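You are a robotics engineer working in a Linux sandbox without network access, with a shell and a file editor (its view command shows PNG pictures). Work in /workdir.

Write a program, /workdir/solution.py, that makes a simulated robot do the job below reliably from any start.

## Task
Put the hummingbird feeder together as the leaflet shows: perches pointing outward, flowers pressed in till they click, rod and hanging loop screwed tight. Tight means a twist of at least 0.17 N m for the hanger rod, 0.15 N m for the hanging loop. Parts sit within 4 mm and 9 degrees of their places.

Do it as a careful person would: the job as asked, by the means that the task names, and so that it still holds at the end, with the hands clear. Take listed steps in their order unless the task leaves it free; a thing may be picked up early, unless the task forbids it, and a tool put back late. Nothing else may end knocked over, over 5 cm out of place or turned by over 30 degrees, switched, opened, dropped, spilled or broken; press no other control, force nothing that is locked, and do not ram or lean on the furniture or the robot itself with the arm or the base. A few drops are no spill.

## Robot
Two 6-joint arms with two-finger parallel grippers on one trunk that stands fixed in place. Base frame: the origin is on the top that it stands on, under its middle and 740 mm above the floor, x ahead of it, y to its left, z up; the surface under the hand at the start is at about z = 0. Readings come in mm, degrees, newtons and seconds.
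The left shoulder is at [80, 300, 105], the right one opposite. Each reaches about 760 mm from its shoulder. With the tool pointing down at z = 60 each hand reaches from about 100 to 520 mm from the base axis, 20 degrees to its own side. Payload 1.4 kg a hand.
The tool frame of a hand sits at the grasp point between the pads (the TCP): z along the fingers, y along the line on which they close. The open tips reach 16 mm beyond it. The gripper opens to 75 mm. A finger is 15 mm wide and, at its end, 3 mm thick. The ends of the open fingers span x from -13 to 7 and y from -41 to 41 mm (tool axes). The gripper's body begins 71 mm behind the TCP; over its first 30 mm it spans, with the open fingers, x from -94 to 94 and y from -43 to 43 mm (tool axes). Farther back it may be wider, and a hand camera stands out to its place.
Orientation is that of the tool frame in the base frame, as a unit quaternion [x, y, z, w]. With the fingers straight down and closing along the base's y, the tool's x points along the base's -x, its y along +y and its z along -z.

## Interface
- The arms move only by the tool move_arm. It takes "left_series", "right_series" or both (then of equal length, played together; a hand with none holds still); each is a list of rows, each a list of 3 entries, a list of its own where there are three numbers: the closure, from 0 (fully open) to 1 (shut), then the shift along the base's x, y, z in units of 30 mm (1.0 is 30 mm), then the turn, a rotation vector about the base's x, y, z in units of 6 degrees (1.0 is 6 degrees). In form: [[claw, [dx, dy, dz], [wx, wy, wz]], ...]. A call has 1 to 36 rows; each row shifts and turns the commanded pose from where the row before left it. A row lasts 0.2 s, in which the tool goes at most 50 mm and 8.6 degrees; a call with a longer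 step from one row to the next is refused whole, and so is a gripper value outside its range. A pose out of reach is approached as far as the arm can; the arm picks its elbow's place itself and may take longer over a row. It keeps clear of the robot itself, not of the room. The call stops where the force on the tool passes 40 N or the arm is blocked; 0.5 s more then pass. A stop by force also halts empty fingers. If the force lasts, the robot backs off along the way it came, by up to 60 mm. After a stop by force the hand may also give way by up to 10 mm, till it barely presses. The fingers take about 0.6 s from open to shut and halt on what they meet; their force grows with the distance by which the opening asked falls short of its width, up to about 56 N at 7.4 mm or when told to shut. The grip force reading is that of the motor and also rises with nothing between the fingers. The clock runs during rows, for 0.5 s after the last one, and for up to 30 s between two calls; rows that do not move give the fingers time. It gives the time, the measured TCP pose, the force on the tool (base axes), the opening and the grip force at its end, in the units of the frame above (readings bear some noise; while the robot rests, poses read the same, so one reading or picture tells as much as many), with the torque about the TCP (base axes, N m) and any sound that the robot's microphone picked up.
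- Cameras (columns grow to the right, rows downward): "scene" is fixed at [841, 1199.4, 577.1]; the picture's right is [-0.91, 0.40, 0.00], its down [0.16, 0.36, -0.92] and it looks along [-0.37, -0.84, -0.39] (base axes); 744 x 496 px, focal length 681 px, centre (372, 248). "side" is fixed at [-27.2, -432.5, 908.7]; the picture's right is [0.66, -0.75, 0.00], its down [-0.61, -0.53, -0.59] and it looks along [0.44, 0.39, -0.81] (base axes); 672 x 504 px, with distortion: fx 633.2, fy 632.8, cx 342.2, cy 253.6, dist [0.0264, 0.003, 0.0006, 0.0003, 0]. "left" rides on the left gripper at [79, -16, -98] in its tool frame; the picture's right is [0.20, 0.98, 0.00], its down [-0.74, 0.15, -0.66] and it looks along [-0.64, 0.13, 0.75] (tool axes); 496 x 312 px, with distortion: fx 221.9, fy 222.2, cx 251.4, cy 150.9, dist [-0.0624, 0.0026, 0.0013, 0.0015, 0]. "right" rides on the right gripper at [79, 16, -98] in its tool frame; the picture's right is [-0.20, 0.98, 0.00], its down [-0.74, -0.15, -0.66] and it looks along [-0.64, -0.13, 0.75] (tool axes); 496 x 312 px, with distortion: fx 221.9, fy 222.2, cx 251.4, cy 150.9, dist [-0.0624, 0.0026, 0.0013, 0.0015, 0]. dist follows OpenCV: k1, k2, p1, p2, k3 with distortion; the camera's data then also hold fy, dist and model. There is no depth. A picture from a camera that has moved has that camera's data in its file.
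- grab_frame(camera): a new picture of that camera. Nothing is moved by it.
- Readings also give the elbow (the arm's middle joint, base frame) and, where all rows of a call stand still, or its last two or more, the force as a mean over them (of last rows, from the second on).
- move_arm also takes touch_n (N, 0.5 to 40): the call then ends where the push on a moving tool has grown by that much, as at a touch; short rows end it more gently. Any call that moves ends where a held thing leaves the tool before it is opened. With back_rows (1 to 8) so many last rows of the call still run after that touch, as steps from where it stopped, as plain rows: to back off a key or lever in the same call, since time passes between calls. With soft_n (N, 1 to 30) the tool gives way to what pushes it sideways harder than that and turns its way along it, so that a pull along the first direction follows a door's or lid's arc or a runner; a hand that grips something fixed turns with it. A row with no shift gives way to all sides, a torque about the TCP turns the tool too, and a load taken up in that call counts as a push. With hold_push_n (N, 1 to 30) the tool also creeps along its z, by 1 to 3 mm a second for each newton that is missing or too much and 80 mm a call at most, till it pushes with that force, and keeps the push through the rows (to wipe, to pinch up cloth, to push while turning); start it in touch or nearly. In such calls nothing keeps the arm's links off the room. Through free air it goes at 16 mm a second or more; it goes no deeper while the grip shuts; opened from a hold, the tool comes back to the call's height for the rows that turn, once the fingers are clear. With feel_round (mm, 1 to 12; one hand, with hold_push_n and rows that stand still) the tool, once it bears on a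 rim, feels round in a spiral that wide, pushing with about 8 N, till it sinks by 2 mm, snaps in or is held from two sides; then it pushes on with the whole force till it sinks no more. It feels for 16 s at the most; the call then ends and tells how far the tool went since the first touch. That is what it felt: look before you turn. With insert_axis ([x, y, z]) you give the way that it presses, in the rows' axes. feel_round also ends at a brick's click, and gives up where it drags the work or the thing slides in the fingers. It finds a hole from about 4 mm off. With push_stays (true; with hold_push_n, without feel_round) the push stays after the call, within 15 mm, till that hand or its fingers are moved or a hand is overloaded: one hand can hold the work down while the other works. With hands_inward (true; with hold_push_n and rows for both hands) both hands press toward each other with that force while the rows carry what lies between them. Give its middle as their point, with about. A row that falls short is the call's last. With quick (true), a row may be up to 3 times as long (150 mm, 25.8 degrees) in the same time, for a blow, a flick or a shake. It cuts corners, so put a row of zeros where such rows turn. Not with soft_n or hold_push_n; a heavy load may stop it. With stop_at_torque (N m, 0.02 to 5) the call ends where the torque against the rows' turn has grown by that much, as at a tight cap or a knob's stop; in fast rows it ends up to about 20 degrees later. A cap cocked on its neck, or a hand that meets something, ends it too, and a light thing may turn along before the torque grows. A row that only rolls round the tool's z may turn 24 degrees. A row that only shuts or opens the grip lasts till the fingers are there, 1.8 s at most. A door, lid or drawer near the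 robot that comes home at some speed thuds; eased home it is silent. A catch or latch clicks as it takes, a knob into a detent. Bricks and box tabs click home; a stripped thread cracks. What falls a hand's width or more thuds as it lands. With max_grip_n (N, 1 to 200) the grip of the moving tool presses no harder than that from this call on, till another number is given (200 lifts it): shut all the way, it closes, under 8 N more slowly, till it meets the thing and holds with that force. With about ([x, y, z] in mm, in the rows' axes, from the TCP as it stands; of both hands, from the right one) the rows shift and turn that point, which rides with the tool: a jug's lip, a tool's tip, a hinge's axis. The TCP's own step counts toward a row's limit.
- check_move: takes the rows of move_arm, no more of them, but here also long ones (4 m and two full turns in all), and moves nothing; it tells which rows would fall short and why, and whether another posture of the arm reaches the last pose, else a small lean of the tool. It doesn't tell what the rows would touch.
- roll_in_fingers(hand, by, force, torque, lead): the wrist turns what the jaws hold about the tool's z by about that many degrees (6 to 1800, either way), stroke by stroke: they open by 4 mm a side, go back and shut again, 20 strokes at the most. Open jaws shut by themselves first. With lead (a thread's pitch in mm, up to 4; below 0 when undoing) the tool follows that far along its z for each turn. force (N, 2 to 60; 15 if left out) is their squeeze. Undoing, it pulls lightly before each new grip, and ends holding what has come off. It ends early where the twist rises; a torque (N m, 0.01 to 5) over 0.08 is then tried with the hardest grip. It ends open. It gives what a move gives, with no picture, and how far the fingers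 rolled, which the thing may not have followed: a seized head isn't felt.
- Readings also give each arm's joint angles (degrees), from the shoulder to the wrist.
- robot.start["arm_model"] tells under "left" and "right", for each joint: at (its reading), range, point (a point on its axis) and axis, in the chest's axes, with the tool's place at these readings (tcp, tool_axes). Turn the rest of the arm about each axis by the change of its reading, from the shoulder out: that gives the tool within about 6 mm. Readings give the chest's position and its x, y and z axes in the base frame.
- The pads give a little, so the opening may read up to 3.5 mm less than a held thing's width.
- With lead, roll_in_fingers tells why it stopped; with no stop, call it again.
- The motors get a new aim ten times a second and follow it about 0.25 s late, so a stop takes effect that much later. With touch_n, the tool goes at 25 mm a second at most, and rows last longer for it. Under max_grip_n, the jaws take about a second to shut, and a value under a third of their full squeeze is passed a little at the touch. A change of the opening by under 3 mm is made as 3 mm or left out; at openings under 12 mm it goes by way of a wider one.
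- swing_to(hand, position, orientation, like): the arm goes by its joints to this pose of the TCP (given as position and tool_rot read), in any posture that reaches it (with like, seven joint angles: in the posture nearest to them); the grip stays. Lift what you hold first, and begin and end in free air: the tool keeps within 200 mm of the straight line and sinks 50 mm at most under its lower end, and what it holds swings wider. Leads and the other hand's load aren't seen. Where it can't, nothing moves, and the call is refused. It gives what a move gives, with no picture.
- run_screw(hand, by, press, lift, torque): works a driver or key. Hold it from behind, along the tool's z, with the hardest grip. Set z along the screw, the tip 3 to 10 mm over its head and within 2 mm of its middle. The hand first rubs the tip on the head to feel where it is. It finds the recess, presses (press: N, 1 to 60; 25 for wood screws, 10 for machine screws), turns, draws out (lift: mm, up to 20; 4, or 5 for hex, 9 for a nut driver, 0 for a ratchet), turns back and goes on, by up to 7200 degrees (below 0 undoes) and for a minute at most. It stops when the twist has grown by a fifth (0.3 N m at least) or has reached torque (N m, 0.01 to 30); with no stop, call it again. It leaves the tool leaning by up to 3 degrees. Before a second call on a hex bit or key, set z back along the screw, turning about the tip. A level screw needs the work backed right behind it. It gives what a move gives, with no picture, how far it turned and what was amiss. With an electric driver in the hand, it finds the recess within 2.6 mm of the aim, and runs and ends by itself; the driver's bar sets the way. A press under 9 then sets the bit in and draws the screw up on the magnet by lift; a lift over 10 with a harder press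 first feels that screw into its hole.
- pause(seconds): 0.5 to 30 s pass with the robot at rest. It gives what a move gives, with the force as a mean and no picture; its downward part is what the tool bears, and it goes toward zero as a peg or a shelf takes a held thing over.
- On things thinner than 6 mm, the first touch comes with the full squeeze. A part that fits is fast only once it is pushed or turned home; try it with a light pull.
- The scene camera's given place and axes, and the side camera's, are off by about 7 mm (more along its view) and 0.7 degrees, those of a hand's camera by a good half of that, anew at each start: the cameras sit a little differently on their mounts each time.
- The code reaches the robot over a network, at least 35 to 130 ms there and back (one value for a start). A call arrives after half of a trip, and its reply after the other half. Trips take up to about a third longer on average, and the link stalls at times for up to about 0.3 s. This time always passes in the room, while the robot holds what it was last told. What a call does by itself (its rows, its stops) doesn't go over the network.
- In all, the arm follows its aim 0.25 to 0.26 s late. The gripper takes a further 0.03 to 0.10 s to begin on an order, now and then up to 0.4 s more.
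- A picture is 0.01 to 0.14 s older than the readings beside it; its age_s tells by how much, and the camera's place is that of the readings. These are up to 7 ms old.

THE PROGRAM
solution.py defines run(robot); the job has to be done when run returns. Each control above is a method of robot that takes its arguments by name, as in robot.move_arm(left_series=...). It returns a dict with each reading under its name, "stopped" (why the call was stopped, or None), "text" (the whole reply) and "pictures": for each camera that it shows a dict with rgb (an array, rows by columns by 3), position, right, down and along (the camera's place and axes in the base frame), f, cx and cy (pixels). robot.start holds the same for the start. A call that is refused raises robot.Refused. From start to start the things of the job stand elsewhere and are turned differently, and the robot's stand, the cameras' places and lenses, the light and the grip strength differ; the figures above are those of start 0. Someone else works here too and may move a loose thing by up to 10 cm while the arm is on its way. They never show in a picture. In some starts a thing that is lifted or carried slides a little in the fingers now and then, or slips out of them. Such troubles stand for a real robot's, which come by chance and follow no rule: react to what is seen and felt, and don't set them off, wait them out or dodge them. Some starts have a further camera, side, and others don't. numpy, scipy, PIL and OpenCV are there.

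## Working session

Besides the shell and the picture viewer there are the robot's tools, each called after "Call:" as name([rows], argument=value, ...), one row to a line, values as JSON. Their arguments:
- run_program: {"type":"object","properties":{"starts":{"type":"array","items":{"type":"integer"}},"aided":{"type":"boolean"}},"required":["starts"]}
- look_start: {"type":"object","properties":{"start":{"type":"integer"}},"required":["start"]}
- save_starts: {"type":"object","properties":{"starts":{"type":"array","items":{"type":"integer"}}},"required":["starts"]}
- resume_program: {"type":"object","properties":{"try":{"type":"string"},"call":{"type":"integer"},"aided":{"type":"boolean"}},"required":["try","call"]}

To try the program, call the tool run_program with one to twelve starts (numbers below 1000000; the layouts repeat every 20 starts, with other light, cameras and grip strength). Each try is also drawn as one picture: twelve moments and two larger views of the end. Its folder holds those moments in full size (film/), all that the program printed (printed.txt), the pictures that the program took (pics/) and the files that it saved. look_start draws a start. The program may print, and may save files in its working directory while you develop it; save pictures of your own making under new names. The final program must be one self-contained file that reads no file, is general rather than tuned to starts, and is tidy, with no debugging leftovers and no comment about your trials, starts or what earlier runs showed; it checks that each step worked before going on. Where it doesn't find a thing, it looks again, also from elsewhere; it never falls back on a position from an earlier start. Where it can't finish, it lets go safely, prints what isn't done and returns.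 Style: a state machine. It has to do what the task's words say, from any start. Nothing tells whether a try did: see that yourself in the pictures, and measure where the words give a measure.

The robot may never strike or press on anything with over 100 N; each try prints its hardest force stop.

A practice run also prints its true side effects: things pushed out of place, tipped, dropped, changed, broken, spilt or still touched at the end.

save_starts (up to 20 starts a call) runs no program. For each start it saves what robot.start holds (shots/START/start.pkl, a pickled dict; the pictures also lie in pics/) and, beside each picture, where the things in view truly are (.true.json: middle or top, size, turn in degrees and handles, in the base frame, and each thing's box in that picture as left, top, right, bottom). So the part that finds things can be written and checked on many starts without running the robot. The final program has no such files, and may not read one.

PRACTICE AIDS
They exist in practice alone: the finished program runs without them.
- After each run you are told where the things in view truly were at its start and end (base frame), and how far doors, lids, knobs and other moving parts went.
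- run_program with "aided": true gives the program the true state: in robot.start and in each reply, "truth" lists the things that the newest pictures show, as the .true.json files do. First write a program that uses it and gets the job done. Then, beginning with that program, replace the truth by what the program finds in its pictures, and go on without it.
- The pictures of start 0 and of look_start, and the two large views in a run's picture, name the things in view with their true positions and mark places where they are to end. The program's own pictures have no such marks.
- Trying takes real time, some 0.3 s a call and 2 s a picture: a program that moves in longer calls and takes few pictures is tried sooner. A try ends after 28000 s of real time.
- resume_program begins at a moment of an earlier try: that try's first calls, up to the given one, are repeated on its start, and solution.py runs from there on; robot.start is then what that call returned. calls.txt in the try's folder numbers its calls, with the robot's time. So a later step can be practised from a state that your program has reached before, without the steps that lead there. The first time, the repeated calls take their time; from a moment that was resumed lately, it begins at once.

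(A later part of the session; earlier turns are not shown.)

```bash
cd /workdir && cat src/p50* src/p60*
```

```text
# ---------------------------------------------------------------- things and the room they take
def block(x0, x1, y0, y1, z0, z1, T=np.eye(4)):
    low, high = np.array([x0, y0, z0], float), np.array([x1, y1, z1], float)
    return inv(T @ shift(*(low + high) / 2)), (high - low) / 2, 0.0, np.inf


def drum(r, z0, z1, T=np.eye(4), wall=np.inf):
    return block(-r, r, -r, r, z0, z1, T)[:2] + (r, wall)


def distance_to(solids, points):
    """Signed distance from points to the nearest of some blocks and drums."""
    nearest = np.full(len(points), np.inf)
    for frame, half, rounding, wall in solids:
        x, y, z = (np.abs(apply(frame, points)) - half + (rounding, rounding, 0)).T
        flat = np.hypot(np.maximum(x, 0), np.maximum(y, 0)) + np.minimum(np.maximum(x, y), 0) - rounding
        flat = np.maximum(flat, -flat - wall)
        nearest = np.minimum(nearest, np.hypot(np.maximum(flat, 0), np.maximum(z, 0)) + np.minimum(np.maximum(flat, z), 0))
    return nearest


class Kind:
    """A sort of thing: its mesh for the cameras and its solids for keeping clear of it."""

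    def __init__(self, name, mesh, solids, repeat=0, rests=(), handy=1, steady=20):
        self.name, self.mesh, self.solids, self.material = name, mesh, solids, mesh.material[0]
        self.repeat = repeat   # degrees about its axis after which it looks the same; 0 if it is round
        self.rests = [unit(up) for up in rests]   # what points up in the ways it lies by itself; the handiest first
        self.handy = handy     # from how many of those it can be mounted
        self.steady = steady   # degrees by which it may be tipped out of those and still fall back
        self.centre = (mesh.V.min(0) + mesh.V.max(0)) / 2
        self.size = np.linalg.norm(mesh.V - self.centre, axis=1).max()
        ends = mesh.V[mesh.edges()[0]]
        points = np.vstack([ends[:, 0] + t * (ends[:, 1] - ends[:, 0]) for t in (0, 0.25, 0.5, 0.75)])
        points = points[np.unique(np.round(points / (self.size / 3.5)), axis=0, return_index=True)[1]]
        self.balls = np.c_[points, np.full(len(points), 2.0)]

    def ups(self, rests):
        """Some rests with their look-alikes."""
        return np.array([rz(turn * DEG) @ up for up in rests for turn in range(0, 360 if up[2] < 0.999 else 1, self.repeat or 60)])


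QUARTERS = [pose(rz(k * np.pi / 2)) for k in range(4)]
BASIN = Kind("basin", make_basin(), [drum(71.1, 0, RIM_Z, wall=8), drum(64, 0, 7.8), block(-7, 7, -7, 7, 0, 51.6), drum(3, 0, 67.3)]
             + [block(64, 94.7, -9, 9, 8, SOCKET_Z, T) for T in QUARTERS], 90, [UP])
COVER = Kind("cover", make_cover(), [drum(74.5, 0, 5.7), drum(16.8, 0, 19.4)], 90, [UP, -UP])
FLOWER = Kind("flower", make_flower(), [drum(4, 0, 12), drum(15.5, 11.9, 20.5)], 72, [UP, -UP, (0.67, 0, 0.74)], steady=6)
PERCH = Kind("perch", make_perch(), [block(-4, 4, -4, 4, 0, 17), block(-6.6, 6.6, -6.6, 6.6, 17.3, 30.5), block(0, 32, -2.9, 2.9, 23, 28.8),
                                     block(29.1, 34.9, -21, 21, 23, 28.8)], 360, [(-0.61, 0, 0.79), (0.36, 0.93, 0), (0.36, -0.93, 0), (0.09, 0, -1)])
MOAT = Kind("moat", make_moat(), [drum(24.7, 0, 19.6)], 0, [UP, -UP])
ROD = Kind("rod", make_rod(), [drum(12.1, 0, 17), drum(3.8, 0, 72), drum(8.9, 71.6, 74.7), drum(2.8, 0, 106.2)], 0, [UP, (1, 0, -0.05)], steady=10)
LOOP = Kind("loop", make_loop(), [drum(9.9, 0, 17), drum(16.2, -2.6, 2.6, pose(rx(np.pi / 2), (0, 0, 32.4)), 5.1)], 180, [UP, (0.1, 0.97, -0.2)], 2)
TRAY = Kind("tray", box(-58, 58, -115, 115, 0, 22, WOOD), [block(-58, 58, -115, 115, 0, 22)])
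BOARD = Kind("board", box(-25, 25, -85, 85, 0, 12, WOOD), [block(-25, 25, -85, 85, 0, 12)] + [drum(2.5, 0, 21, shift(y=y)) for y in (-60, 60)])
LEAFLET = Kind("leaflet", loft([rect(0, 5, -210, 210, 0), rect(186, 191, -210, 210, 265)], PAPER),
               [block(-4, 150, -214, 214, 0, 335, pose(ry(35 * DEG)))])

# Room that the arms keep out of until the things that may stand in it have been found.
UNSEEN_PARTS = Kind("low parts", box(0, 900, -800, 800, 0, 45, NOTHING), [block(0, 900, -800, 800, 0, 45)])
UNSEEN_ROD = Kind("rod", box(260, 900, -800, 800, 0, 130, NOTHING), [block(260, 900, -800, 800, 0, 130)])
UNSEEN_LEAFLET = Kind("leaflet", box(485, 900, -800, 800, 0, 280, NOTHING), [block(0, 300, -800, 800, 0, 340, pose(ry(35 * DEG), (485, 0, 0)))])


class Thing:
    """Something on the table. Once it is mounted, place is its pose in the basin's frame; tight tells that it is fast there."""

    def __init__(self, kind, T):
        self.kind, self.T, self.place, self.tight = kind, T, None, False

    @property
    def centre(self):
        return apply(self.T, self.kind.centre)


STAND = [drum(62, 0, 70), drum(28, 0, 900)] + [solid for T in (shift(60, 300), shift(60, -300))
                                               for solid in (drum(62, 0, 150, T), block(-38, 38, -102, 102, 0, 22, T))]


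class World:
    def __init__(self, arms):
        self.arms, self.things = arms, []

    def all(self, kind):
        return [thing for thing in self.things if thing.kind is kind]

    def add(self, kind, T, views):
        self.things.append(Thing(kind, T))
        for view in views:
            view.explain(kind.mesh.at(T))
        return self.things[-1]

    def meshes_near(self, spot, radius, but=()):
        """The things that may hide something near a spot, as one mesh."""
        meshes = [thing.kind.mesh.at(thing.T) for thing in self.things if thing not in but and thing.kind.material != NOTHING
                  and distance_to(thing.kind.solids, apply(inv(thing.T), [(*spot[:2], 10)]))[0] < radius]
        return union(meshes) if meshes else None

    def drop(self, kind):
        self.things = [thing for thing in self.things if thing.kind is not kind]

    def explain(self, views, bearers=()):
        """Marks in some views what the things found so far account for; other parts may lie on those of some kinds."""
        for view, thing in itertools.product(views, self.things):
            if thing.kind.material != NOTHING:
                view.explain(thing.kind.mesh.at(thing.T), thing.kind in bearers)

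    def room(self, points, but=()):
        """The distance from points to the nearest thing or part of the robot's stand."""
        flat = points.reshape(-1, 3)
        distances = [distance_to(thing.kind.solids, apply(inv(thing.T), flat)) for thing in self.things if thing not in but]
        return np.min(distances + [distance_to(STAND, flat)], 0).reshape(points.shape[:-1])

    def other(self, arm):
        return next(a for a in self.arms if a is not arm)

    def look(self, arm):
        """A view through an arm's camera."""
        view = arm.picture()
        view.mate, view.white = self.other(arm).bent, arm.white
        return self.frame(view)

    def frame(self, view):
        """Works out where a view was taken from and what of the robot is in its way."""
        arm, mate = view.arm, self.other(view.arm)
        view.T = arm.tools(view.bent + arm.offsets)[0] @ arm.mount
        view.blockers = gripper_mesh(view.opening).at(inv(arm.mount))
        own = arm.body(view.bent + arm.offsets, np.zeros((0, 4)))[0, :sum(map(len, LINK_BALLS[:2]))]
        view.hide(np.vstack([own, mate.body(view.mate + mate.offsets, hand_balls(mate.side, WIDEST))[0]]))
        return view

    def clearance(self, arm, Q, tool_balls, skip=(), other=True, far=45.0):
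        """For each posture, the least distance from the arm to the table, the things and the rest of the robot."""
        balls = arm.body(Q, tool_balls)
        centres, radii = balls[..., :3], balls[..., 3] + 0.4 * np.clip(balls[..., 3] - 4, 0, 10)
        room = np.minimum(centres[..., 2] - radii, far)
        carried = [a.load for a in self.arms]
        for thing in self.things:
            if thing not in skip and thing not in carried:
                close = ((centres - thing.centre) ** 2).sum(-1) < (thing.kind.size + radii + far) ** 2
                room[close] = np.minimum(room[close], distance_to(thing.kind.solids, apply(inv(thing.T), centres[close])) - radii[close])
        upper, links = len(LINK_BALLS[0]), sum(map(len, LINK_BALLS[:2]))
        close = centres[..., 0] < 125 + radii + far
        close[:, :links] = False
        room[close] = np.minimum(room[close], distance_to(STAND, centres[close]) - radii[close])
        big = links + np.flatnonzero(radii[0, links:] > 8)
        room = np.minimum(room.min(1), ball_gaps(balls[:, big], balls[:, :upper]))
        if other:
            mate = self.other(arm)
            theirs = mate.body(mate.q, mate.balls())
            room = np.minimum(room, ball_gaps(coarse(balls), coarse(theirs)) - 15)
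        return room

    def way(self, arm, goal, tool_balls):
        """Corner postures of a way to a goal posture, as high and wide of things as is handy."""
        start = arm.q
        ends = self.clearance(arm, np.array([start, goal]), tool_balls)

        def strain(a, b, wish):
            """The cost of a leg; infinite if it comes too near anything."""
            Q = np.linspace(a, b, int(np.abs((b - a) * LEVERS).sum() / 16) + 2)
            away = np.abs((Q[:, None] - [start, goal]) * LEVERS).sum(-1)
            need = np.minimum((np.minimum(ends, wish) - 1.5 + 0.005 * (wish - 5) * away).min(1), wish)
            room = self.clearance(arm, Q, tool_balls)
            return np.inf if (room < need).any() else 16 * (1 + 5 * (1 - room / 45)).sum()

        def cost(corners, wish):
            total = 60 * len(corners)
            for a, b in zip([start] + corners, corners):
                total += strain(a, b, wish) if total < np.inf else 0
            return total

        def lifted(q, share):
            return q + share * (RAISED - q) * (0, 1, 1, 0.5, 0, 0)

        def astray(q):
            return np.clip(lifted(q, random.uniform()) + random.normal(0, 0.3, 6) * random.uniform(), LOWEST + 0.1, HIGHEST - 0.1)

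        plain = [[goal], [lifted((start + goal) / 2, 0.4), goal]] + [[lifted(start, s), lifted(goal, s), goal] for s in (0.2, 0.45, 1)]
        random = np.random.default_rng(0)
        for wish in (16, 10, 5):
            for batch in range(5):
                ways = [[astray(start), astray(goal), goal] for _ in range(10)] if batch else plain
                costs = [cost(corners, wish) for corners in ways]
                if min(costs) < np.inf:
                    return ways[int(np.argmin(costs))]
        raise Trouble(f"no free way for the {arm.name} arm")

    def way_out(self, arm, width, far):
        """The cost and the postures of the clearest straight way out of a tight spot: up or, for an empty hand, back."""
        T, ways = arm.pose, []
        for back in (0,) if arm.load else (0, 0.5, 1):
            direction = unit((1 - back) * UP - back * T[:3, 2])
            path = arm.reach(np.array([moved(T, step * direction) for step in np.linspace(0, far, 11)]))
            path = np.vstack([arm.q, path[1:][np.minimum.accumulate(arm.room(path[1:])) > -2]])
            room = self.clearance(arm, path, arm.balls(width), other=False, far=12)
            ways.append((np.exp(-room / 1.5).sum() + 0.3 * back + 0.5 * (11 - len(path)), path))
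        return min(ways, key=lambda way: way[0])

    def go(self, arm, goal):
        """Takes an arm to a tool pose or a posture through free air."""
        arm.travel(self.way(arm, goal if goal.ndim == 1 else arm.reach(goal), arm.balls()))

    def park(self, arm):
        q = RAISED + (arm.side * 40 * DEG, 0, 0, 0, 0, 0)
        if np.abs(arm.q - q).max() > 8 * DEG:
            self.go(arm, q)


RAISED = np.array([0, -22, 62, 75, 0, 0]) * DEG
LEVERS = np.array([450, 450, 400, 260, 180, 130.0])


def coarse(balls):
    """Fewer balls for the same body: the small ones are thinned out and swollen."""
    small = np.flatnonzero(balls[0, :, 3] <= 8)
    return np.concatenate([np.delete(balls, small, 1), balls[:, small[::5]] + (0, 0, 0, 5)], 1)


def ball_gaps(A, B):
    """The least gap between two sets of balls, for each of a stack of postures."""
    squares = (A[..., :3] ** 2).sum(-1)[..., None] + (B[..., :3] ** 2).sum(-1)[:, None] - 2 * A[..., :3] @ B[..., :3].transpose(0, 2, 1)
    return (np.sqrt(np.maximum(squares, 0)) - A[..., 3:] - B[:, None, :, 3]).min((1, 2))


# ---------------------------------------------------------------- calibration
def vantages(world, arm, point, near, far, count=500, room=25.0, steepest=55, seed=0):
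    """Postures, drawn at random, from which the hand's camera sees a point between the open fingers."""
    random = np.random.default_rng(seed)
    lean, toward, roll = random.uniform(0, 1, (3, count)) * [[steepest * DEG], [2 * np.pi], [2 * np.pi]]
    tools = spins(2, toward) @ spins(1, lean) @ spins(2, roll) @ pose(DOWNWARD)
    seen = np.c_[random.uniform(-0.12, 0.12, count), random.uniform(-0.38, -0.25, count), np.ones(count)]
    seen = apply(arm.mount, seen * random.uniform(near, far, (count, 1)))
    tools[:, :3, 3] = point - np.einsum("nij,nj->ni", tools[:, :3, :3], seen)
    eyes = (tools @ arm.mount)[:, :3, 3]
    Q = arm.reach(tools)
    Q = Q[(arm.room(Q) > 6) & (np.abs(Q[:, 4]) < 62 * DEG) & (unit(eyes - point)[:, 2] > 0.5)]
    return Q[world.clearance(arm, Q, arm.balls()) >= room] if len(Q) else Q


def finger_shadow(arm):
    """The pixels of a hand's camera that its own open gripper covers, with a margin."""
    view = View(arm.robot.start["pictures"][arm.name], stated_mount(arm.side))
    return view, cv2.dilate(view.silhouette(gripper_mesh(WIDEST)), np.ones((17, 17), np.uint8)) > 0


def lookouts(world, arm, spots, count, seed=0):
    """High postures from which the hand's camera gets several good looks at each of some spots."""
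    random = np.random.default_rng(seed)
    Q = random.uniform(np.array([-75, -40, 25, 20, -70, -112]) * DEG, np.array([75, 60, 120, 82, 70, 112]) * DEG, (12000, 6))
    cameras = arm.tools(Q) @ arm.mount
    Q = Q[(cameras[:, 2, 2] < -0.72) & (np.abs(cameras[:, 2, 3] - 340) < 110) & (arm.room(Q) > 5)][:500]
    Q = Q[world.clearance(arm, Q, arm.balls()) >= 35]
    view, shadow = finger_shadow(arm)
    quality = []
    for camera in arm.tools(Q) @ arm.mount:
        P = apply(inv(camera), spots)
        pixels, sight = view.pixels(P), spots - camera[:3, 3]
        seen = view.inside(pixels, 18) & (P[:, 2] > 0.6 * np.linalg.norm(P, axis=1))
        seen[seen] = ~shadow[tuple(pixels[seen, ::-1].astype(int).T)]
        quality.append(seen * np.minimum(330 / np.linalg.norm(P, axis=1), 1) ** 2 * np.clip(-2.5 * unit(sight)[:, 2] - 0.8, 0, 1))
    chosen, wanted = [], np.ones(len(spots))
    while len(chosen) < min(count, len(Q)):
        apart = np.min([np.linalg.norm(Q - q, axis=1) for q in chosen] + [np.ones(len(Q))], 0)
        best = int(np.argmax(quality @ wanted * apart))
        chosen.append(Q[best])
        wanted = wanted * (1 - 0.7 * quality[best])
    return tour(arm.q, chosen)


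def tour(start, postures):
    """Postures in a handy order."""
    order, left = [start], list(postures)
    while left:
        order.append(left.pop(int(np.abs((np.array(left) - order[-1]) * LEVERS).sum(1).argmin())))
    return order[1:]


def varied(Q, start, count):
    """Some of the postures, far apart from each other, in a handy order."""
    weights, chosen = np.array([1, 1, 1, 1.5, 1.5, 0.6]), [Q[np.linalg.norm(Q - Q.mean(0), axis=1).argmin()]]
    while len(chosen) < min(count, len(Q)):
        chosen.append(Q[np.linalg.norm((Q[:, None] - chosen) * weights, axis=2).min(1).argmax()])
    return tour(start, chosen)


def handy(arm, Q, point, count):
    """Some of the postures that see a point from different sides and are quickly reached one after the other."""
    sight, chosen, taken = unit((arm.tools(Q) @ arm.mount)[:, :3, 3] - point), [arm.q], np.zeros(len(Q))
    while len(chosen) <= min(count, len(Q)):
        best = int(np.argmin(np.abs((Q - chosen[-1]) * LEVERS).sum(1) + 600 * (1 - sight[:, 2]) + taken))
        chosen.append(Q[best])
        taken = taken + 2000 * np.exp(-(1 - sight @ sight[best]) / 0.08)
    return chosen[1:]


def whitener(info, shift_mm, turn_deg):
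    """Scales a pose's misfit by its uncertainty, with a floor for what the models leave out."""
    return np.linalg.cholesky(np.linalg.inv(np.linalg.inv(info) + np.linalg.inv(spread(shift_mm, turn_deg)))).T


def fit_fingers(arm, views):
    """Where an arm's own open fingers lie in its pictures, in the frame of the stated camera mount."""
    mount, mesh = stated_mount(arm.side), finger_mesh(WIDEST)
    own = [copy.copy(view) for view in views if view.arm is arm and view.opening > WIDEST - 0.5][-6:]
    for view in own:
        view.T, view.blockers = mount, jaw_base_mesh(WIDEST).at(inv(mount))
    return fit(own, mesh, np.eye(4), spread(4, 0.35), reach=16, centre=mount[:3, 3])


class Sighting:
    """A level-standing thing as fitted in one view, in the frame of that view's camera."""

    def __init__(self, view, thing, found):
        self.arm, self.bent, self.thing = view.arm, view.bent, thing
        self.T = inv(view.T) @ found.T
        self.scale = whitener(found.info, 0.4, 0.12) @ np.kron(np.eye(2), view.T[:3, :3])


CALIBRATION_SPREAD = np.r_[4, 4, 4, np.array([0.3, 0.3, 0.3, 0.7, 0.5, 0.5, 2.5, 2.5, 2.5, 0.3, 0.6]) * DEG, 4, 4, 4]


def arm_model(side, x):
    """Base, joint offsets and camera mount for parameters in units of their usual spread."""
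    mount_shift, mount_turn, offsets, lean, tcp_shift = np.split(x * CALIBRATION_SPREAD, [3, 6, 12, 14])
    R, q = rx(lean[0]) @ ry(lean[1] - 0.8 * DEG), np.array([0, 25, 76, 79, 0, 0]) * DEG
    base = pose(R, forward(side, q)[:3, 3] + tcp_shift - R @ forward(side, q + offsets)[:3, 3])
    return base, offsets, shift(*mount_shift) @ stated_mount(side) @ pose(rotation(mount_turn))


def calibrate(arms, sightings, fingers):
    """Sets the arms' models and the things' poses so that all sightings agree. Returns each one's misfit."""
    things = list(dict.fromkeys(s.thing for s in sightings))
    size = len(CALIBRATION_SPREAD)
    order = [k for arm in arms for k, s in enumerate(sightings) if s.arm is arm]

    def placed(x):
        return {thing: pose(rz(turn * DEG + heading(thing.T[:3, 0])), (thing.T[0, 3] + dx, thing.T[1, 3] + dy, 0))
                for thing, (dx, dy, turn) in zip(things, x[size * len(arms):].reshape(-1, 3))}

    def misfits(x):
        poses, seen, own = placed(x), [], []
        for arm, values in zip(arms, np.split(x[:size * len(arms)], len(arms))):
            base, offsets, mount = arm_model(arm.side, values)
            mine = [s for s in sightings if s.arm is arm]
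            cameras = base @ link_frames(arm.side, np.array([s.bent for s in mine]) + offsets)[-1] @ mount
            expected, found = np.linalg.inv(cameras) @ [poses[s.thing] for s in mine], np.array([s.T for s in mine])
            shifts = [((a - b) @ np.r_[s.thing.kind.centre, 1])[:3] for a, b, s in zip(expected, found, mine)]
            turns = rotvec(expected[:, :3, :3] @ found[:, :3, :3].transpose(0, 2, 1))
            seen += [s.scale @ miss for s, miss in zip(mine, np.c_[shifts, turns])]
            stated = stated_mount(arm.side)
            own.append(whitener(fingers[arm].info, 0.4, 0.25) @ difference(stated @ inv(mount), fingers[arm].T, stated[:3, 3]))
        return np.array(seen + own)

    x = np.zeros(size * len(arms) + 3 * len(things))
    weights = np.r_[np.ones(size * len(arms)), np.full(3 * len(things), 0.02)]
    for tolerance in (30, 2.5):
        x = least_squares(lambda x: np.r_[misfits(x).ravel(), x * weights], x, loss="cauchy", f_scale=tolerance, ftol=1e-4, max_nfev=25).x
    result = np.linalg.norm(misfits(x), axis=1)[np.argsort(order)]
    for thing, T in placed(x).items():
        thing.T = T
    for arm, values in zip(arms, np.split(x[:size * len(arms)], len(arms))):
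        arm.base, arm.offsets, arm.mount = arm_model(arm.side, values)
    return result
```

```bash
cd /workdir && cat src/p70* src/p75*
```

```text
# ---------------------------------------------------------------- finding things
SPACING = 4.0
TABLE = np.stack(np.meshgrid(np.arange(40, 720, SPACING), np.arange(-720, 720, SPACING), indexing="ij"), -1)


def on_table(z, cells=TABLE):
    return np.concatenate([cells, np.full(cells.shape[:-1] + (1,), float(z))], -1)


def agreement(views, images, points):
    """What the views, on average, show at some points; low where hardly any of them sees the point."""
    total, weight = np.zeros(points.shape[:-1]), 0.15
    for view, image in zip(views, images):
        P = apply(inv(view.T), points.reshape(-1, 3))
        distance = np.linalg.norm(P, axis=1)
        pixels = view.pixels(P).reshape(points.shape[:-1] + (2,))
        seen = ((P[:, 2] > 0.55 * distance) * np.minimum(350 / distance, 1) ** 2).reshape(total.shape)
        seen = seen * view.inside(pixels) * sample(view.clear, pixels)
        total, weight = total + seen * sample(image, pixels), weight + seen
    return total / weight


def around(spot, radius):
    return np.linalg.norm(TABLE - spot[:2], axis=-1) < radius


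def peaks(level, apart, least, most=12):
    """The cells of a map of the table that stand out, the highest first."""
    level, found = level.copy(), []
    while len(found) < most and level.max() > least:
        cell = np.unravel_index(level.argmax(), level.shape)
        found.append(cell)
        level[around(TABLE[cell], apart)] = 0
    return found


def smooth(image, sigma):
    return cv2.GaussianBlur(image, (0, 0), sigma)


def credit(found):
    return found.score * min(found.seen / 250, 1)


def sight_basin(view, mesh, T, turns=(0,)):
    """The basin, with what is on it, as one view has it, when the view's own pose may be some degrees off."""
    if not view.inside(view.project(apply(T, BASIN.centre)), 25)[0]:
        return Fit(T)
    T = best_shift(view, mesh, T, 42)
    return max((fit([view], mesh, T @ pose(rz(turn * DEG)), spread(25, 8), reach=16, most=400) for turn in turns), key=credit)


def levelled(T):
    return pose(rz(heading(T[:3, 0])), (*T[:2, 3], 0))


def find_basin(views, mesh, facing=0.0):
    """The pose of the basin, turned by at most an eighth from a heading; None if it isn't seen."""
    colour = RED if RED in mesh.material else GREEN
    level = smooth(agreement(views, [view.chance(colour) for view in views], on_table(30)), 30 / SPACING)
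    for cell in peaks(level, 120, 0.15, 4):
        T = pose(rz(facing), (*TABLE[cell], 0))
        found = max([Fit(T)] + [sight_basin(view, mesh, T, range(-45, 45, 15)) for view in best_views(views, apply(T, BASIN.centre), 3)], key=credit)
        if credit(found) > 0.6:
            return levelled(found.T)
    return None


def edge_probes(start, end, inward):
    """Points (x, y, z, weight) along both sides of an edge; those on the thing count for it, the others against."""
    line = np.linspace(start, end, int(norm(np.subtract(end, start)) / 12) + 1)
    return np.vstack([np.c_[line + k * np.array(inward), np.full(len(line), np.sign(k))] for k in (-14, -6, 6, 14)])


def rim_probes(kind):
    x, y, z = kind.mesh.V.max(0)
    return np.vstack([edge_probes((s * x, -y, z), (s * x, y, z), (-s, 0, 0)) for s in (1, -1)]
                     + [edge_probes((-x, s * y, z), (x, s * y, z), (0, -s, 0)) for s in (1, -1)])


FURNISHINGS = [(TRAY, rim_probes(TRAY), range(-90, 90, 3)), (BOARD, rim_probes(BOARD), range(-90, 90, 3)),
               (LEAFLET, np.vstack([edge_probes((0, -210, 2), (0, 210, 2), (1, 0, 0))]
                                   + [edge_probes((0.7 * z - 12, s * 210, z), (0.7 * z + 12, s * 210, z), (0, -s, 0))
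                                      for s in (1, -1) for z in (20, 45, 70)]), range(-45, 45, 2))]


def find_furnishing(views, kind, probes, turns):
    """Slides the probes of a large thing over the table; returns the best pose and how well it suits."""
    images = [view.news(kind.material) for view in views]
    levels = {z: agreement(views, images, on_table(z)) for z in set(probes[:, 2])}
    best, half = (0.0, None), int(kind.size / SPACING) + 6
    for turn in turns:
        cells = np.round((probes[:, :3] @ rz(turn * DEG).T)[:, :2] / SPACING).astype(int) + half
        score = 0
        for z, level in levels.items():
            kernel, rows = np.zeros((2 * half + 1,) * 2), probes[:, 2] == z
            np.add.at(kernel, tuple(cells[rows].T), probes[rows, 3])
            score = score + cv2.filter2D(level, -1, kernel * 2 / len(probes), borderType=cv2.BORDER_CONSTANT)
        if score.max() > best[0]:
            best = score.max(), pose(rz(turn * DEG), (*TABLE[np.unravel_index(score.argmax(), score.shape)], 0))
    return best


def spread_directions(count):
    k = np.arange(count)
    return (spins(2, k * 2.39996) @ spins(1, np.arccos(1 - 2 * k / k[-1])))[:, :3, 2]


def attitudes(kind):
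    """Groups of ways in which a part may be turned: any way at all, and then round each of its rests."""
    turns, tilts = spins(2, np.arange(0, 360, 18) * DEG), np.array([pose(align(UP, axis)) for axis in spread_directions(150)])
    return [(tilts[:, None] @ turns[:kind.repeat // 18 if kind.repeat > 90 else 1]).reshape(-1, 4, 4)] + [
        turns[:20 if abs(up[2]) < 0.9999 or kind.repeat > 90 else 1] @ pose(align(up, UP)) for up in kind.rests]


def surface_points(mesh, count):
    """Points spread evenly over a mesh, a little way under its surface."""
    random = np.random.default_rng(0)
    corners = mesh.V[mesh.F]
    area = np.linalg.norm(np.cross(corners[:, 1] - corners[:, 0], corners[:, 2] - corners[:, 0]), axis=1)
    faces = random.choice(len(area), 20 * count, p=area / area.sum())
    points = (random.dirichlet(np.ones(3), len(faces))[:, :, None] * corners[faces]).sum(1) - mesh.N[faces]
    chosen, away = [], np.full(len(points), np.inf)
    while len(chosen) < count:
        chosen.append(points[away.argmax()])
        away = np.minimum(away, np.linalg.norm(points - chosen[-1], axis=1))
    return np.array(chosen)


def best_views(views, point, count):
    """Some good views of a point, from different directions."""
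    worth, sight = np.array([view.worth(point) for view in views]), unit([view.T[:3, 3] - point for view in views])
    chosen = []
    while len(chosen) < count and worth.max() > 0.1:
        k = int(worth.argmax())
        chosen.append(views[k])
        worth *= 1 - 0.5 * np.exp(-(1 - sight @ sight[k]) / 0.05)
        worth[k] = 0
    return chosen


def coverage(views, gains, mesh):
    """The area (square mm) of its own colour that a mesh covers, less that of other colours, as the views have it."""
    middle = mesh.V.mean(0)
    return np.mean([cv2.sumElems(gain * view.silhouette(mesh))[0] * (apply(inv(view.T), middle)[2] / view.focal[0]) ** 2
                    for view, gain in zip(views, gains)])


def likely_poses(views, kind, spot):
    """For each group of attitudes, poses near a spot in which a part lies within what the views show of its colour."""
    voxel, slack = kind.size / 12, 7
    side, height = np.arange(-13 - slack, 14 + slack) * voxel, np.arange(26 + int(40 / voxel) + 1) * voxel
    grid = np.stack(np.meshgrid(spot[0] + side, spot[1] + side, height, indexing="ij"), -1)
    volume = agreement(views, [smooth(view.news(kind.material), 0.8) for view in views], grid.reshape(len(side), -1, 3))
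    volume, strides = volume.astype(np.float32).ravel(), np.array([len(side) * len(height), len(height), 1])
    groups = attitudes(kind)
    poses = np.vstack(groups)
    poses[:, :2, 3] = -(poses[:, :2, :3] @ kind.centre)
    poses[:, 2, 3] = -(poses[:, 2, :3] @ kind.mesh.V.T).min(1)
    points = surface_points(kind.mesh, 40) @ poses[:, :3, :3].transpose(0, 2, 1) + poses[:, None, :3, 3]
    cells = np.round(points / voxel + (13 + slack, 13 + slack, 0)).astype(int) @ strides
    steps = np.array(list(itertools.product(range(-slack, slack + 1), range(-slack, slack + 1), {round(z / voxel) for z in (0, 6, 12, 22, 40)})))
    scores = np.array([volume[cells + step @ strides].mean(1) - 0.04 * (step[2] > 0) for step in steps])
    poses[:, :3, 3] += steps[scores.argmax(0)] * voxel + (*spot[:2], 0)
    ends = np.cumsum([len(group) for group in groups])
    return [group[np.argsort(-score)[:100]] for group, score in zip(np.split(poses, ends[:-1]), np.split(scores.max(0), ends[:-1]))]


def distinct(kind, poses, count):
    """The first few of some poses that differ clearly in how the part lies."""
    chosen = []
    for T in poses:
        if all((gap(T, other)[1] if kind.repeat > 90 else angle_between(T[:3, 2], other[:3, 2]) / DEG) > 28 for other in chosen):
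            chosen.append(T)
        if len(chosen) == count:
            break
    return chosen


def other_turns(kind, T):
    """A pose with others about the part's axis, close enough together for its holes or petals to be matched."""
    half = kind.repeat // 2 if kind.repeat <= 90 else 0
    return [T @ pose(rz(turn * DEG)) for turn in range(-half, max(half, 1), min(18, int(460 / kind.size)))]


def settled(kind, T):
    """A part that seems nearly upright, or nearly on the table, is taken to be quite so."""
    axis = T[:3, 2] * np.sign(T[2, 2])
    T = turned(T, align(axis, UP), apply(T, kind.centre)) if axis[2] > 0.98 else T
    lowest = apply(T, kind.mesh.V)[:, 2].min()
    return moved(T, -lowest * UP) if lowest < 3.5 else T


def locate(views, kind, spot, others):
    """Fits a part near a spot on the table, however it lies."""
    views = best_views(views, np.r_[spot[:2], 12], 6)
    if len(views) < 2:
        return Fit(None)
    groups, views = likely_poses(views, kind, spot), views[:4]
    gains = [(view.chance(kind.material) - 0.4) / 0.6 * view.clear * (1 - view.known) for view in views]
    poses = [T for group in groups for T in distinct(kind, sorted(group, key=lambda T: -coverage(views, gains, kind.mesh.at(T))),
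                                                      4 if group is groups[0] else 2)]
    fits = [fit(views, kind.mesh, T, spread(6, 12), others, reach=4, most=160) for T in poses]
    most = max([coverage(views, gains, kind.mesh.at(found.T)) for found in fits] + [1])

    def merit(found):
        mesh = kind.mesh.at(found.T)
        sunk, afloat = max(-mesh.V[:, 2].min() - 2, 0), max(mesh.V[:, 2].min() - 2, 0)
        rest = 0.1 * sunk + min(0.05 * afloat, 0.3 if others is None else 0.1) + 0.1 * (kind.repeat <= 90 and found.T[2, 2] < -0.5)
        return found.score + 2 * found.detail + coverage(views, gains, mesh) / most - rest

    found = max(fits, key=merit)
    found = max([found] + [fit(views, kind.mesh, T, spread(4, 10), others, reach=4, most=160) for T in other_turns(kind, found.T)], key=merit)
    return found if coverage(views, gains, kind.mesh.at(found.T)) > 0 else Fit(None)


def colour_map(views, kind):
    """How much the views agree, at each cell of the table, on a small thing of a part's colour that is not yet accounted for."""
    images = [smooth(view.news(kind.material), 1.0) for view in views]
    level = np.max([agreement(views, images, on_table(z)) for z in (5, 16, 28, 42, 54)], 0) ** 2
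    level = smooth(level, (20 if kind is COVER else 5) / SPACING) - smooth(level, 1.5 * kind.size / SPACING)
    return level * (distance_to(STAND, on_table(5).reshape(-1, 3)) > 2).reshape(level.shape)


def find_parts(world, views, kind, count, least):
    """Adds up to so many parts of a kind that fit with the least score; returns the spots that need a closer look."""
    level, within, doubtful = colour_map(views, kind), True, []
    while count and len(doubtful) < 4 and level.max() > 0.03:
        spot = TABLE[np.unravel_index(level.argmax(), level.shape)]
        found = locate(views, kind, spot, world.meshes_near(spot, kind.size + 20))
        within = within & ~around(spot, 0.7 * kind.size)
        if found.score > least:
            world.add(kind, settled(kind, found.T), views)
            count -= 1
            level = colour_map(views, kind) if count else level
        else:
            doubtful.append((found.score + level.max(), spot))
        level = level * within
    return [spot for _, spot in sorted(doubtful, key=lambda pair: -pair[0])]


def better(found, rivals, margin=0.08):
    """A fit, unless one of some others is clearly better."""
    best = max(rivals, key=lambda rival: rival.score, default=found)
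    return best if best.score > found.score + margin else found


def true_turn(views, kind, found, info, others):
    """Tries the cover at other turns, since only its small holes tell how it is turned."""
    turns = other_turns(kind, found.T) if kind is COVER and found.score < 0.9 else ()
    return better(found, [fit(views, kind.mesh, T, info, others, reach=4) for T in turns], 0.05)


def refit(views, thing, others):
    """Fits a part that should lie about where it did, nearly as high and as tilted."""
    kind, tolerance = thing.kind, spread((8, 8, 1.2), (2.5, 2.5, 8))
    found = fit(views, kind.mesh, best_shift(views[0], kind.mesh, thing.T, 14, others), tolerance, others, prior=thing.T)
    return true_turn(views, kind, found, tolerance, others)


def fit_held(view, move, others=None):
    """Fits the thing in an arm's fingers; it may have slid, or swung round the line on which they close."""
    kind, grip, tool = move.thing.kind, move.grip, move.arm.pose
    prior = tool @ grip.squared(move.tool, move.arm.hold)
    tolerance, pivot = grip.play(prior, tool[:3, 1]), np.array(grip.spot, float)
    found = true_turn([view], kind, fit([view], kind.mesh, tool @ move.arm.hold, tolerance, others, prior=prior, centre=pivot), tolerance, others)
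    for swings in ((0,), (-15, 15), (-35, 35)):
        guesses = [turned(prior, rotation(tool[:3, 1] * swing * DEG), apply(prior, pivot)) for swing in swings if found.score < 0.7]
        found = better(found, [fit([view], kind.mesh, best_shift(view, kind.mesh, T, 16, others), tolerance / 3, others, prior=T, centre=pivot)
                               for T in guesses])
    return found


def vagueness(view, point):
    """The covariance of a point that one view has placed: it tells directions far better than distances."""
    sight = unit(point - view.T[:3, 3])
    return 0.35 ** 2 * np.eye(3) + 2.5 ** 2 * np.outer(sight, sight)


def origin_doubt(view, mesh, T, others):
    """The covariance that a fit in a view would leave for a mesh's origin."""
    outline = Outline(view, mesh, T, others, 80)
    outline.keep(outline.border())
    J = pixel_jacobian(view, T, outline, T[:3, 3])[1]
    return np.linalg.inv(spread(3, 3) + J.T @ J * outline.spacing / 12)[:3, :3]


def watching_posture(world, arm, seed):
    """A posture from which an arm's camera best sees what the other hand's camera leaves in doubt about its load."""
    holder = world.other(arm)
    T, mesh, view = holder.pose @ holder.hold, holder.load.kind.mesh, finger_shadow(arm)[0]
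    view.T = holder.pose @ holder.mount
    own = np.linalg.inv(vagueness(view, T[:3, 3]))
    others = world.meshes_near(T[:3, 3], 80, [holder.load]) + gripper_mesh(holder.width).at(holder.pose)

    def doubt(q):
        view.T = arm.tools(q)[0] @ arm.mount
        theirs = vagueness(view, T[:3, 3]) + origin_doubt(view, mesh, T, others)
        return np.diag(np.linalg.inv(own + np.linalg.inv(theirs))) @ (1, 1, 0.2) + 0.001 * norm(T[:3, 3] - view.T[:3, 3])

    return min(vantages(world, arm, T[:3, 3], 170, 280, 5000, 30, 80, seed)[:80], key=doubt, default=None)
# ---------------------------------------------------------------- the feeder as the leaflet shows it
class Thread:
    """How a screwed part is turned: how high and deep the pads hold it, how wide it is there, and how the hand may lean.

    It goes down by travel mm, which takes the hand more than turns turns. Once home it is drawn up by draw degrees
    or to a twist (N m), while the hand presses the feeder down (N)."""

    def __init__(self, height, depth, width, opening, squeeze, leans, travel, turns, draw, twist, press):
        self.height, self.depth, self.width, self.opening, self.squeeze, self.leans = height, depth, width, opening, squeeze, leans
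        self.travel, self.turns, self.draw, self.twist, self.press = travel, turns, draw, twist, press


ROD_THREAD = Thread(height=66.5, depth=9, width=24.2, opening=40, squeeze=40, leans=(17, 22, 30, 40),
                    travel=6.0, turns=5.2, draw=30, twist=0.5, press=10)
LOOP_THREAD = Thread(height=196, depth=3, width=5.1, opening=46, squeeze=10, leans=(17, 22, 30, 40, 50, -20, -30, -40, -50),
                     travel=3.2, turns=1.7, draw=65, twist=0.36, press=14)


class Step:
    """A kind of part, its seats on what carries it, and the turn (degrees) after which it fits there again.

    It meets its socket touch mm above the seat, and could bump into something for lead mm above that."""

    def __init__(self, kind, carrier, seats, turn, touch, lead=0.0, thread=None):
        self.kind, self.carrier, self.seats, self.touch, self.lead, self.thread = kind, carrier, seats, touch, lead, thread
        self.turns = spins(2, np.arange(0, 360, turn) * DEG)
        self.rise = touch + lead + 18


STEPS = [Step(PERCH, BASIN, [T @ shift(SOCKET_R, 0, 9) for T in QUARTERS], 360, 16.9),
         Step(COVER, BASIN, [shift(z=RIM_Z)], 90, 17.5, 15.7),
         Step(FLOWER, COVER, [T @ shift(PORT_R, 0, -4.7) for T in QUARTERS], 15, 10.6),
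         Step(ROD, BASIN, [shift(z=59.7)], 15, 8.3, thread=ROD_THREAD),
         Step(MOAT, BASIN, [shift(z=128.8)], 15, 32.0),
         Step(LOOP, BASIN, [shift(z=152.6)], 15, 8.2, thread=LOOP_THREAD)]


class Feeder:
    """The basin and the parts that are on it so far."""

    def __init__(self, world, basin):
        self.world, self.basin = world, basin
        basin.place = np.eye(4)

    @property
    def T(self):
        return self.basin.T

    def parts(self, kind=None):
        return [thing for thing in self.world.things if thing.place is not None and kind in (None, thing.kind)]

    def loose(self, kind):
        return [thing for thing in self.world.all(kind) if thing.place is None]

    def mesh(self, but=()):
        return union([thing.kind.mesh.at(thing.place) for thing in self.parts() if thing not in but])

    def move_to(self, T):
        for thing in self.parts():
            thing.T = T @ thing.place

    def attach(self, thing, place):
        thing.place, thing.T = place, self.T @ place

    def free_seats(self, step):
        """The seats of a step that are still empty, in the frame of what carries them."""
        carrier = self.parts(step.carrier)[0]
        return [seat for seat in step.seats if all(gap(carrier.place @ seat, thing.place)[0] > 20 for thing in self.parts(step.kind))]

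    def seats(self, step):
        """All poses in which a part may go on in a step, in the frame of what carries it."""
        return np.vstack([seat @ step.turns for seat in self.free_seats(step)])

    def goals(self, step):
        return self.parts(step.carrier)[0].T @ self.seats(step)

    def slack(self, step):
        """The parts of a step that are on, but have yet to be clicked in or screwed tight."""
        return [thing for thing in self.parts(step.kind) if (step.thread or step.kind is FLOWER) and not thing.tight]

    def steps_left(self):
        return [step for step in STEPS if len(self.parts(step.kind)) < len(step.seats) or self.slack(step)]

    def sight(self, views, others=None, doubt=4.0):
        """Corrects the feeder's pose by some views; tells whether they bear it out."""
        mesh, prior = self.mesh(), levelled(self.T)
        info = spread((doubt, doubt, 1), (0.5, 0.5, doubt / 2))
        found = fit(views, mesh, self.T, info, others, prior=prior, centre=BASIN.centre, most=400)
        if found.score < 0.6 and found.seen > 60:
            again = fit(views, mesh, best_shift(views[0], mesh, self.T, 24, others), info / 9, others, 16, prior, BASIN.centre, 400)
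            found = again if again.score > found.score + 0.1 else found
        if found.score > 0.45:
            self.move_to(found.T)
        return found.score > 0.45 or found.seen < 60

    def sight_cover(self, views, others):
        """The cover has a little play on its post, which shifts the flowers' holes."""
        cover = self.parts(COVER)[0]
        riders = [cover] + self.parts(FLOWER)
        mesh = union([thing.kind.mesh.at(inv(cover.T) @ thing.T) for thing in riders])
        found = fit(views, mesh, cover.T, spread((0.5, 0.5, 0.1), (0.05, 0.05, 2)), self.mesh(riders).at(self.T) + others, 4, most=500)
        turn = pose(rz(heading((inv(cover.T) @ found.T)[:3, 0])))
        for thing in riders:
            self.attach(thing, turn @ thing.place)
```

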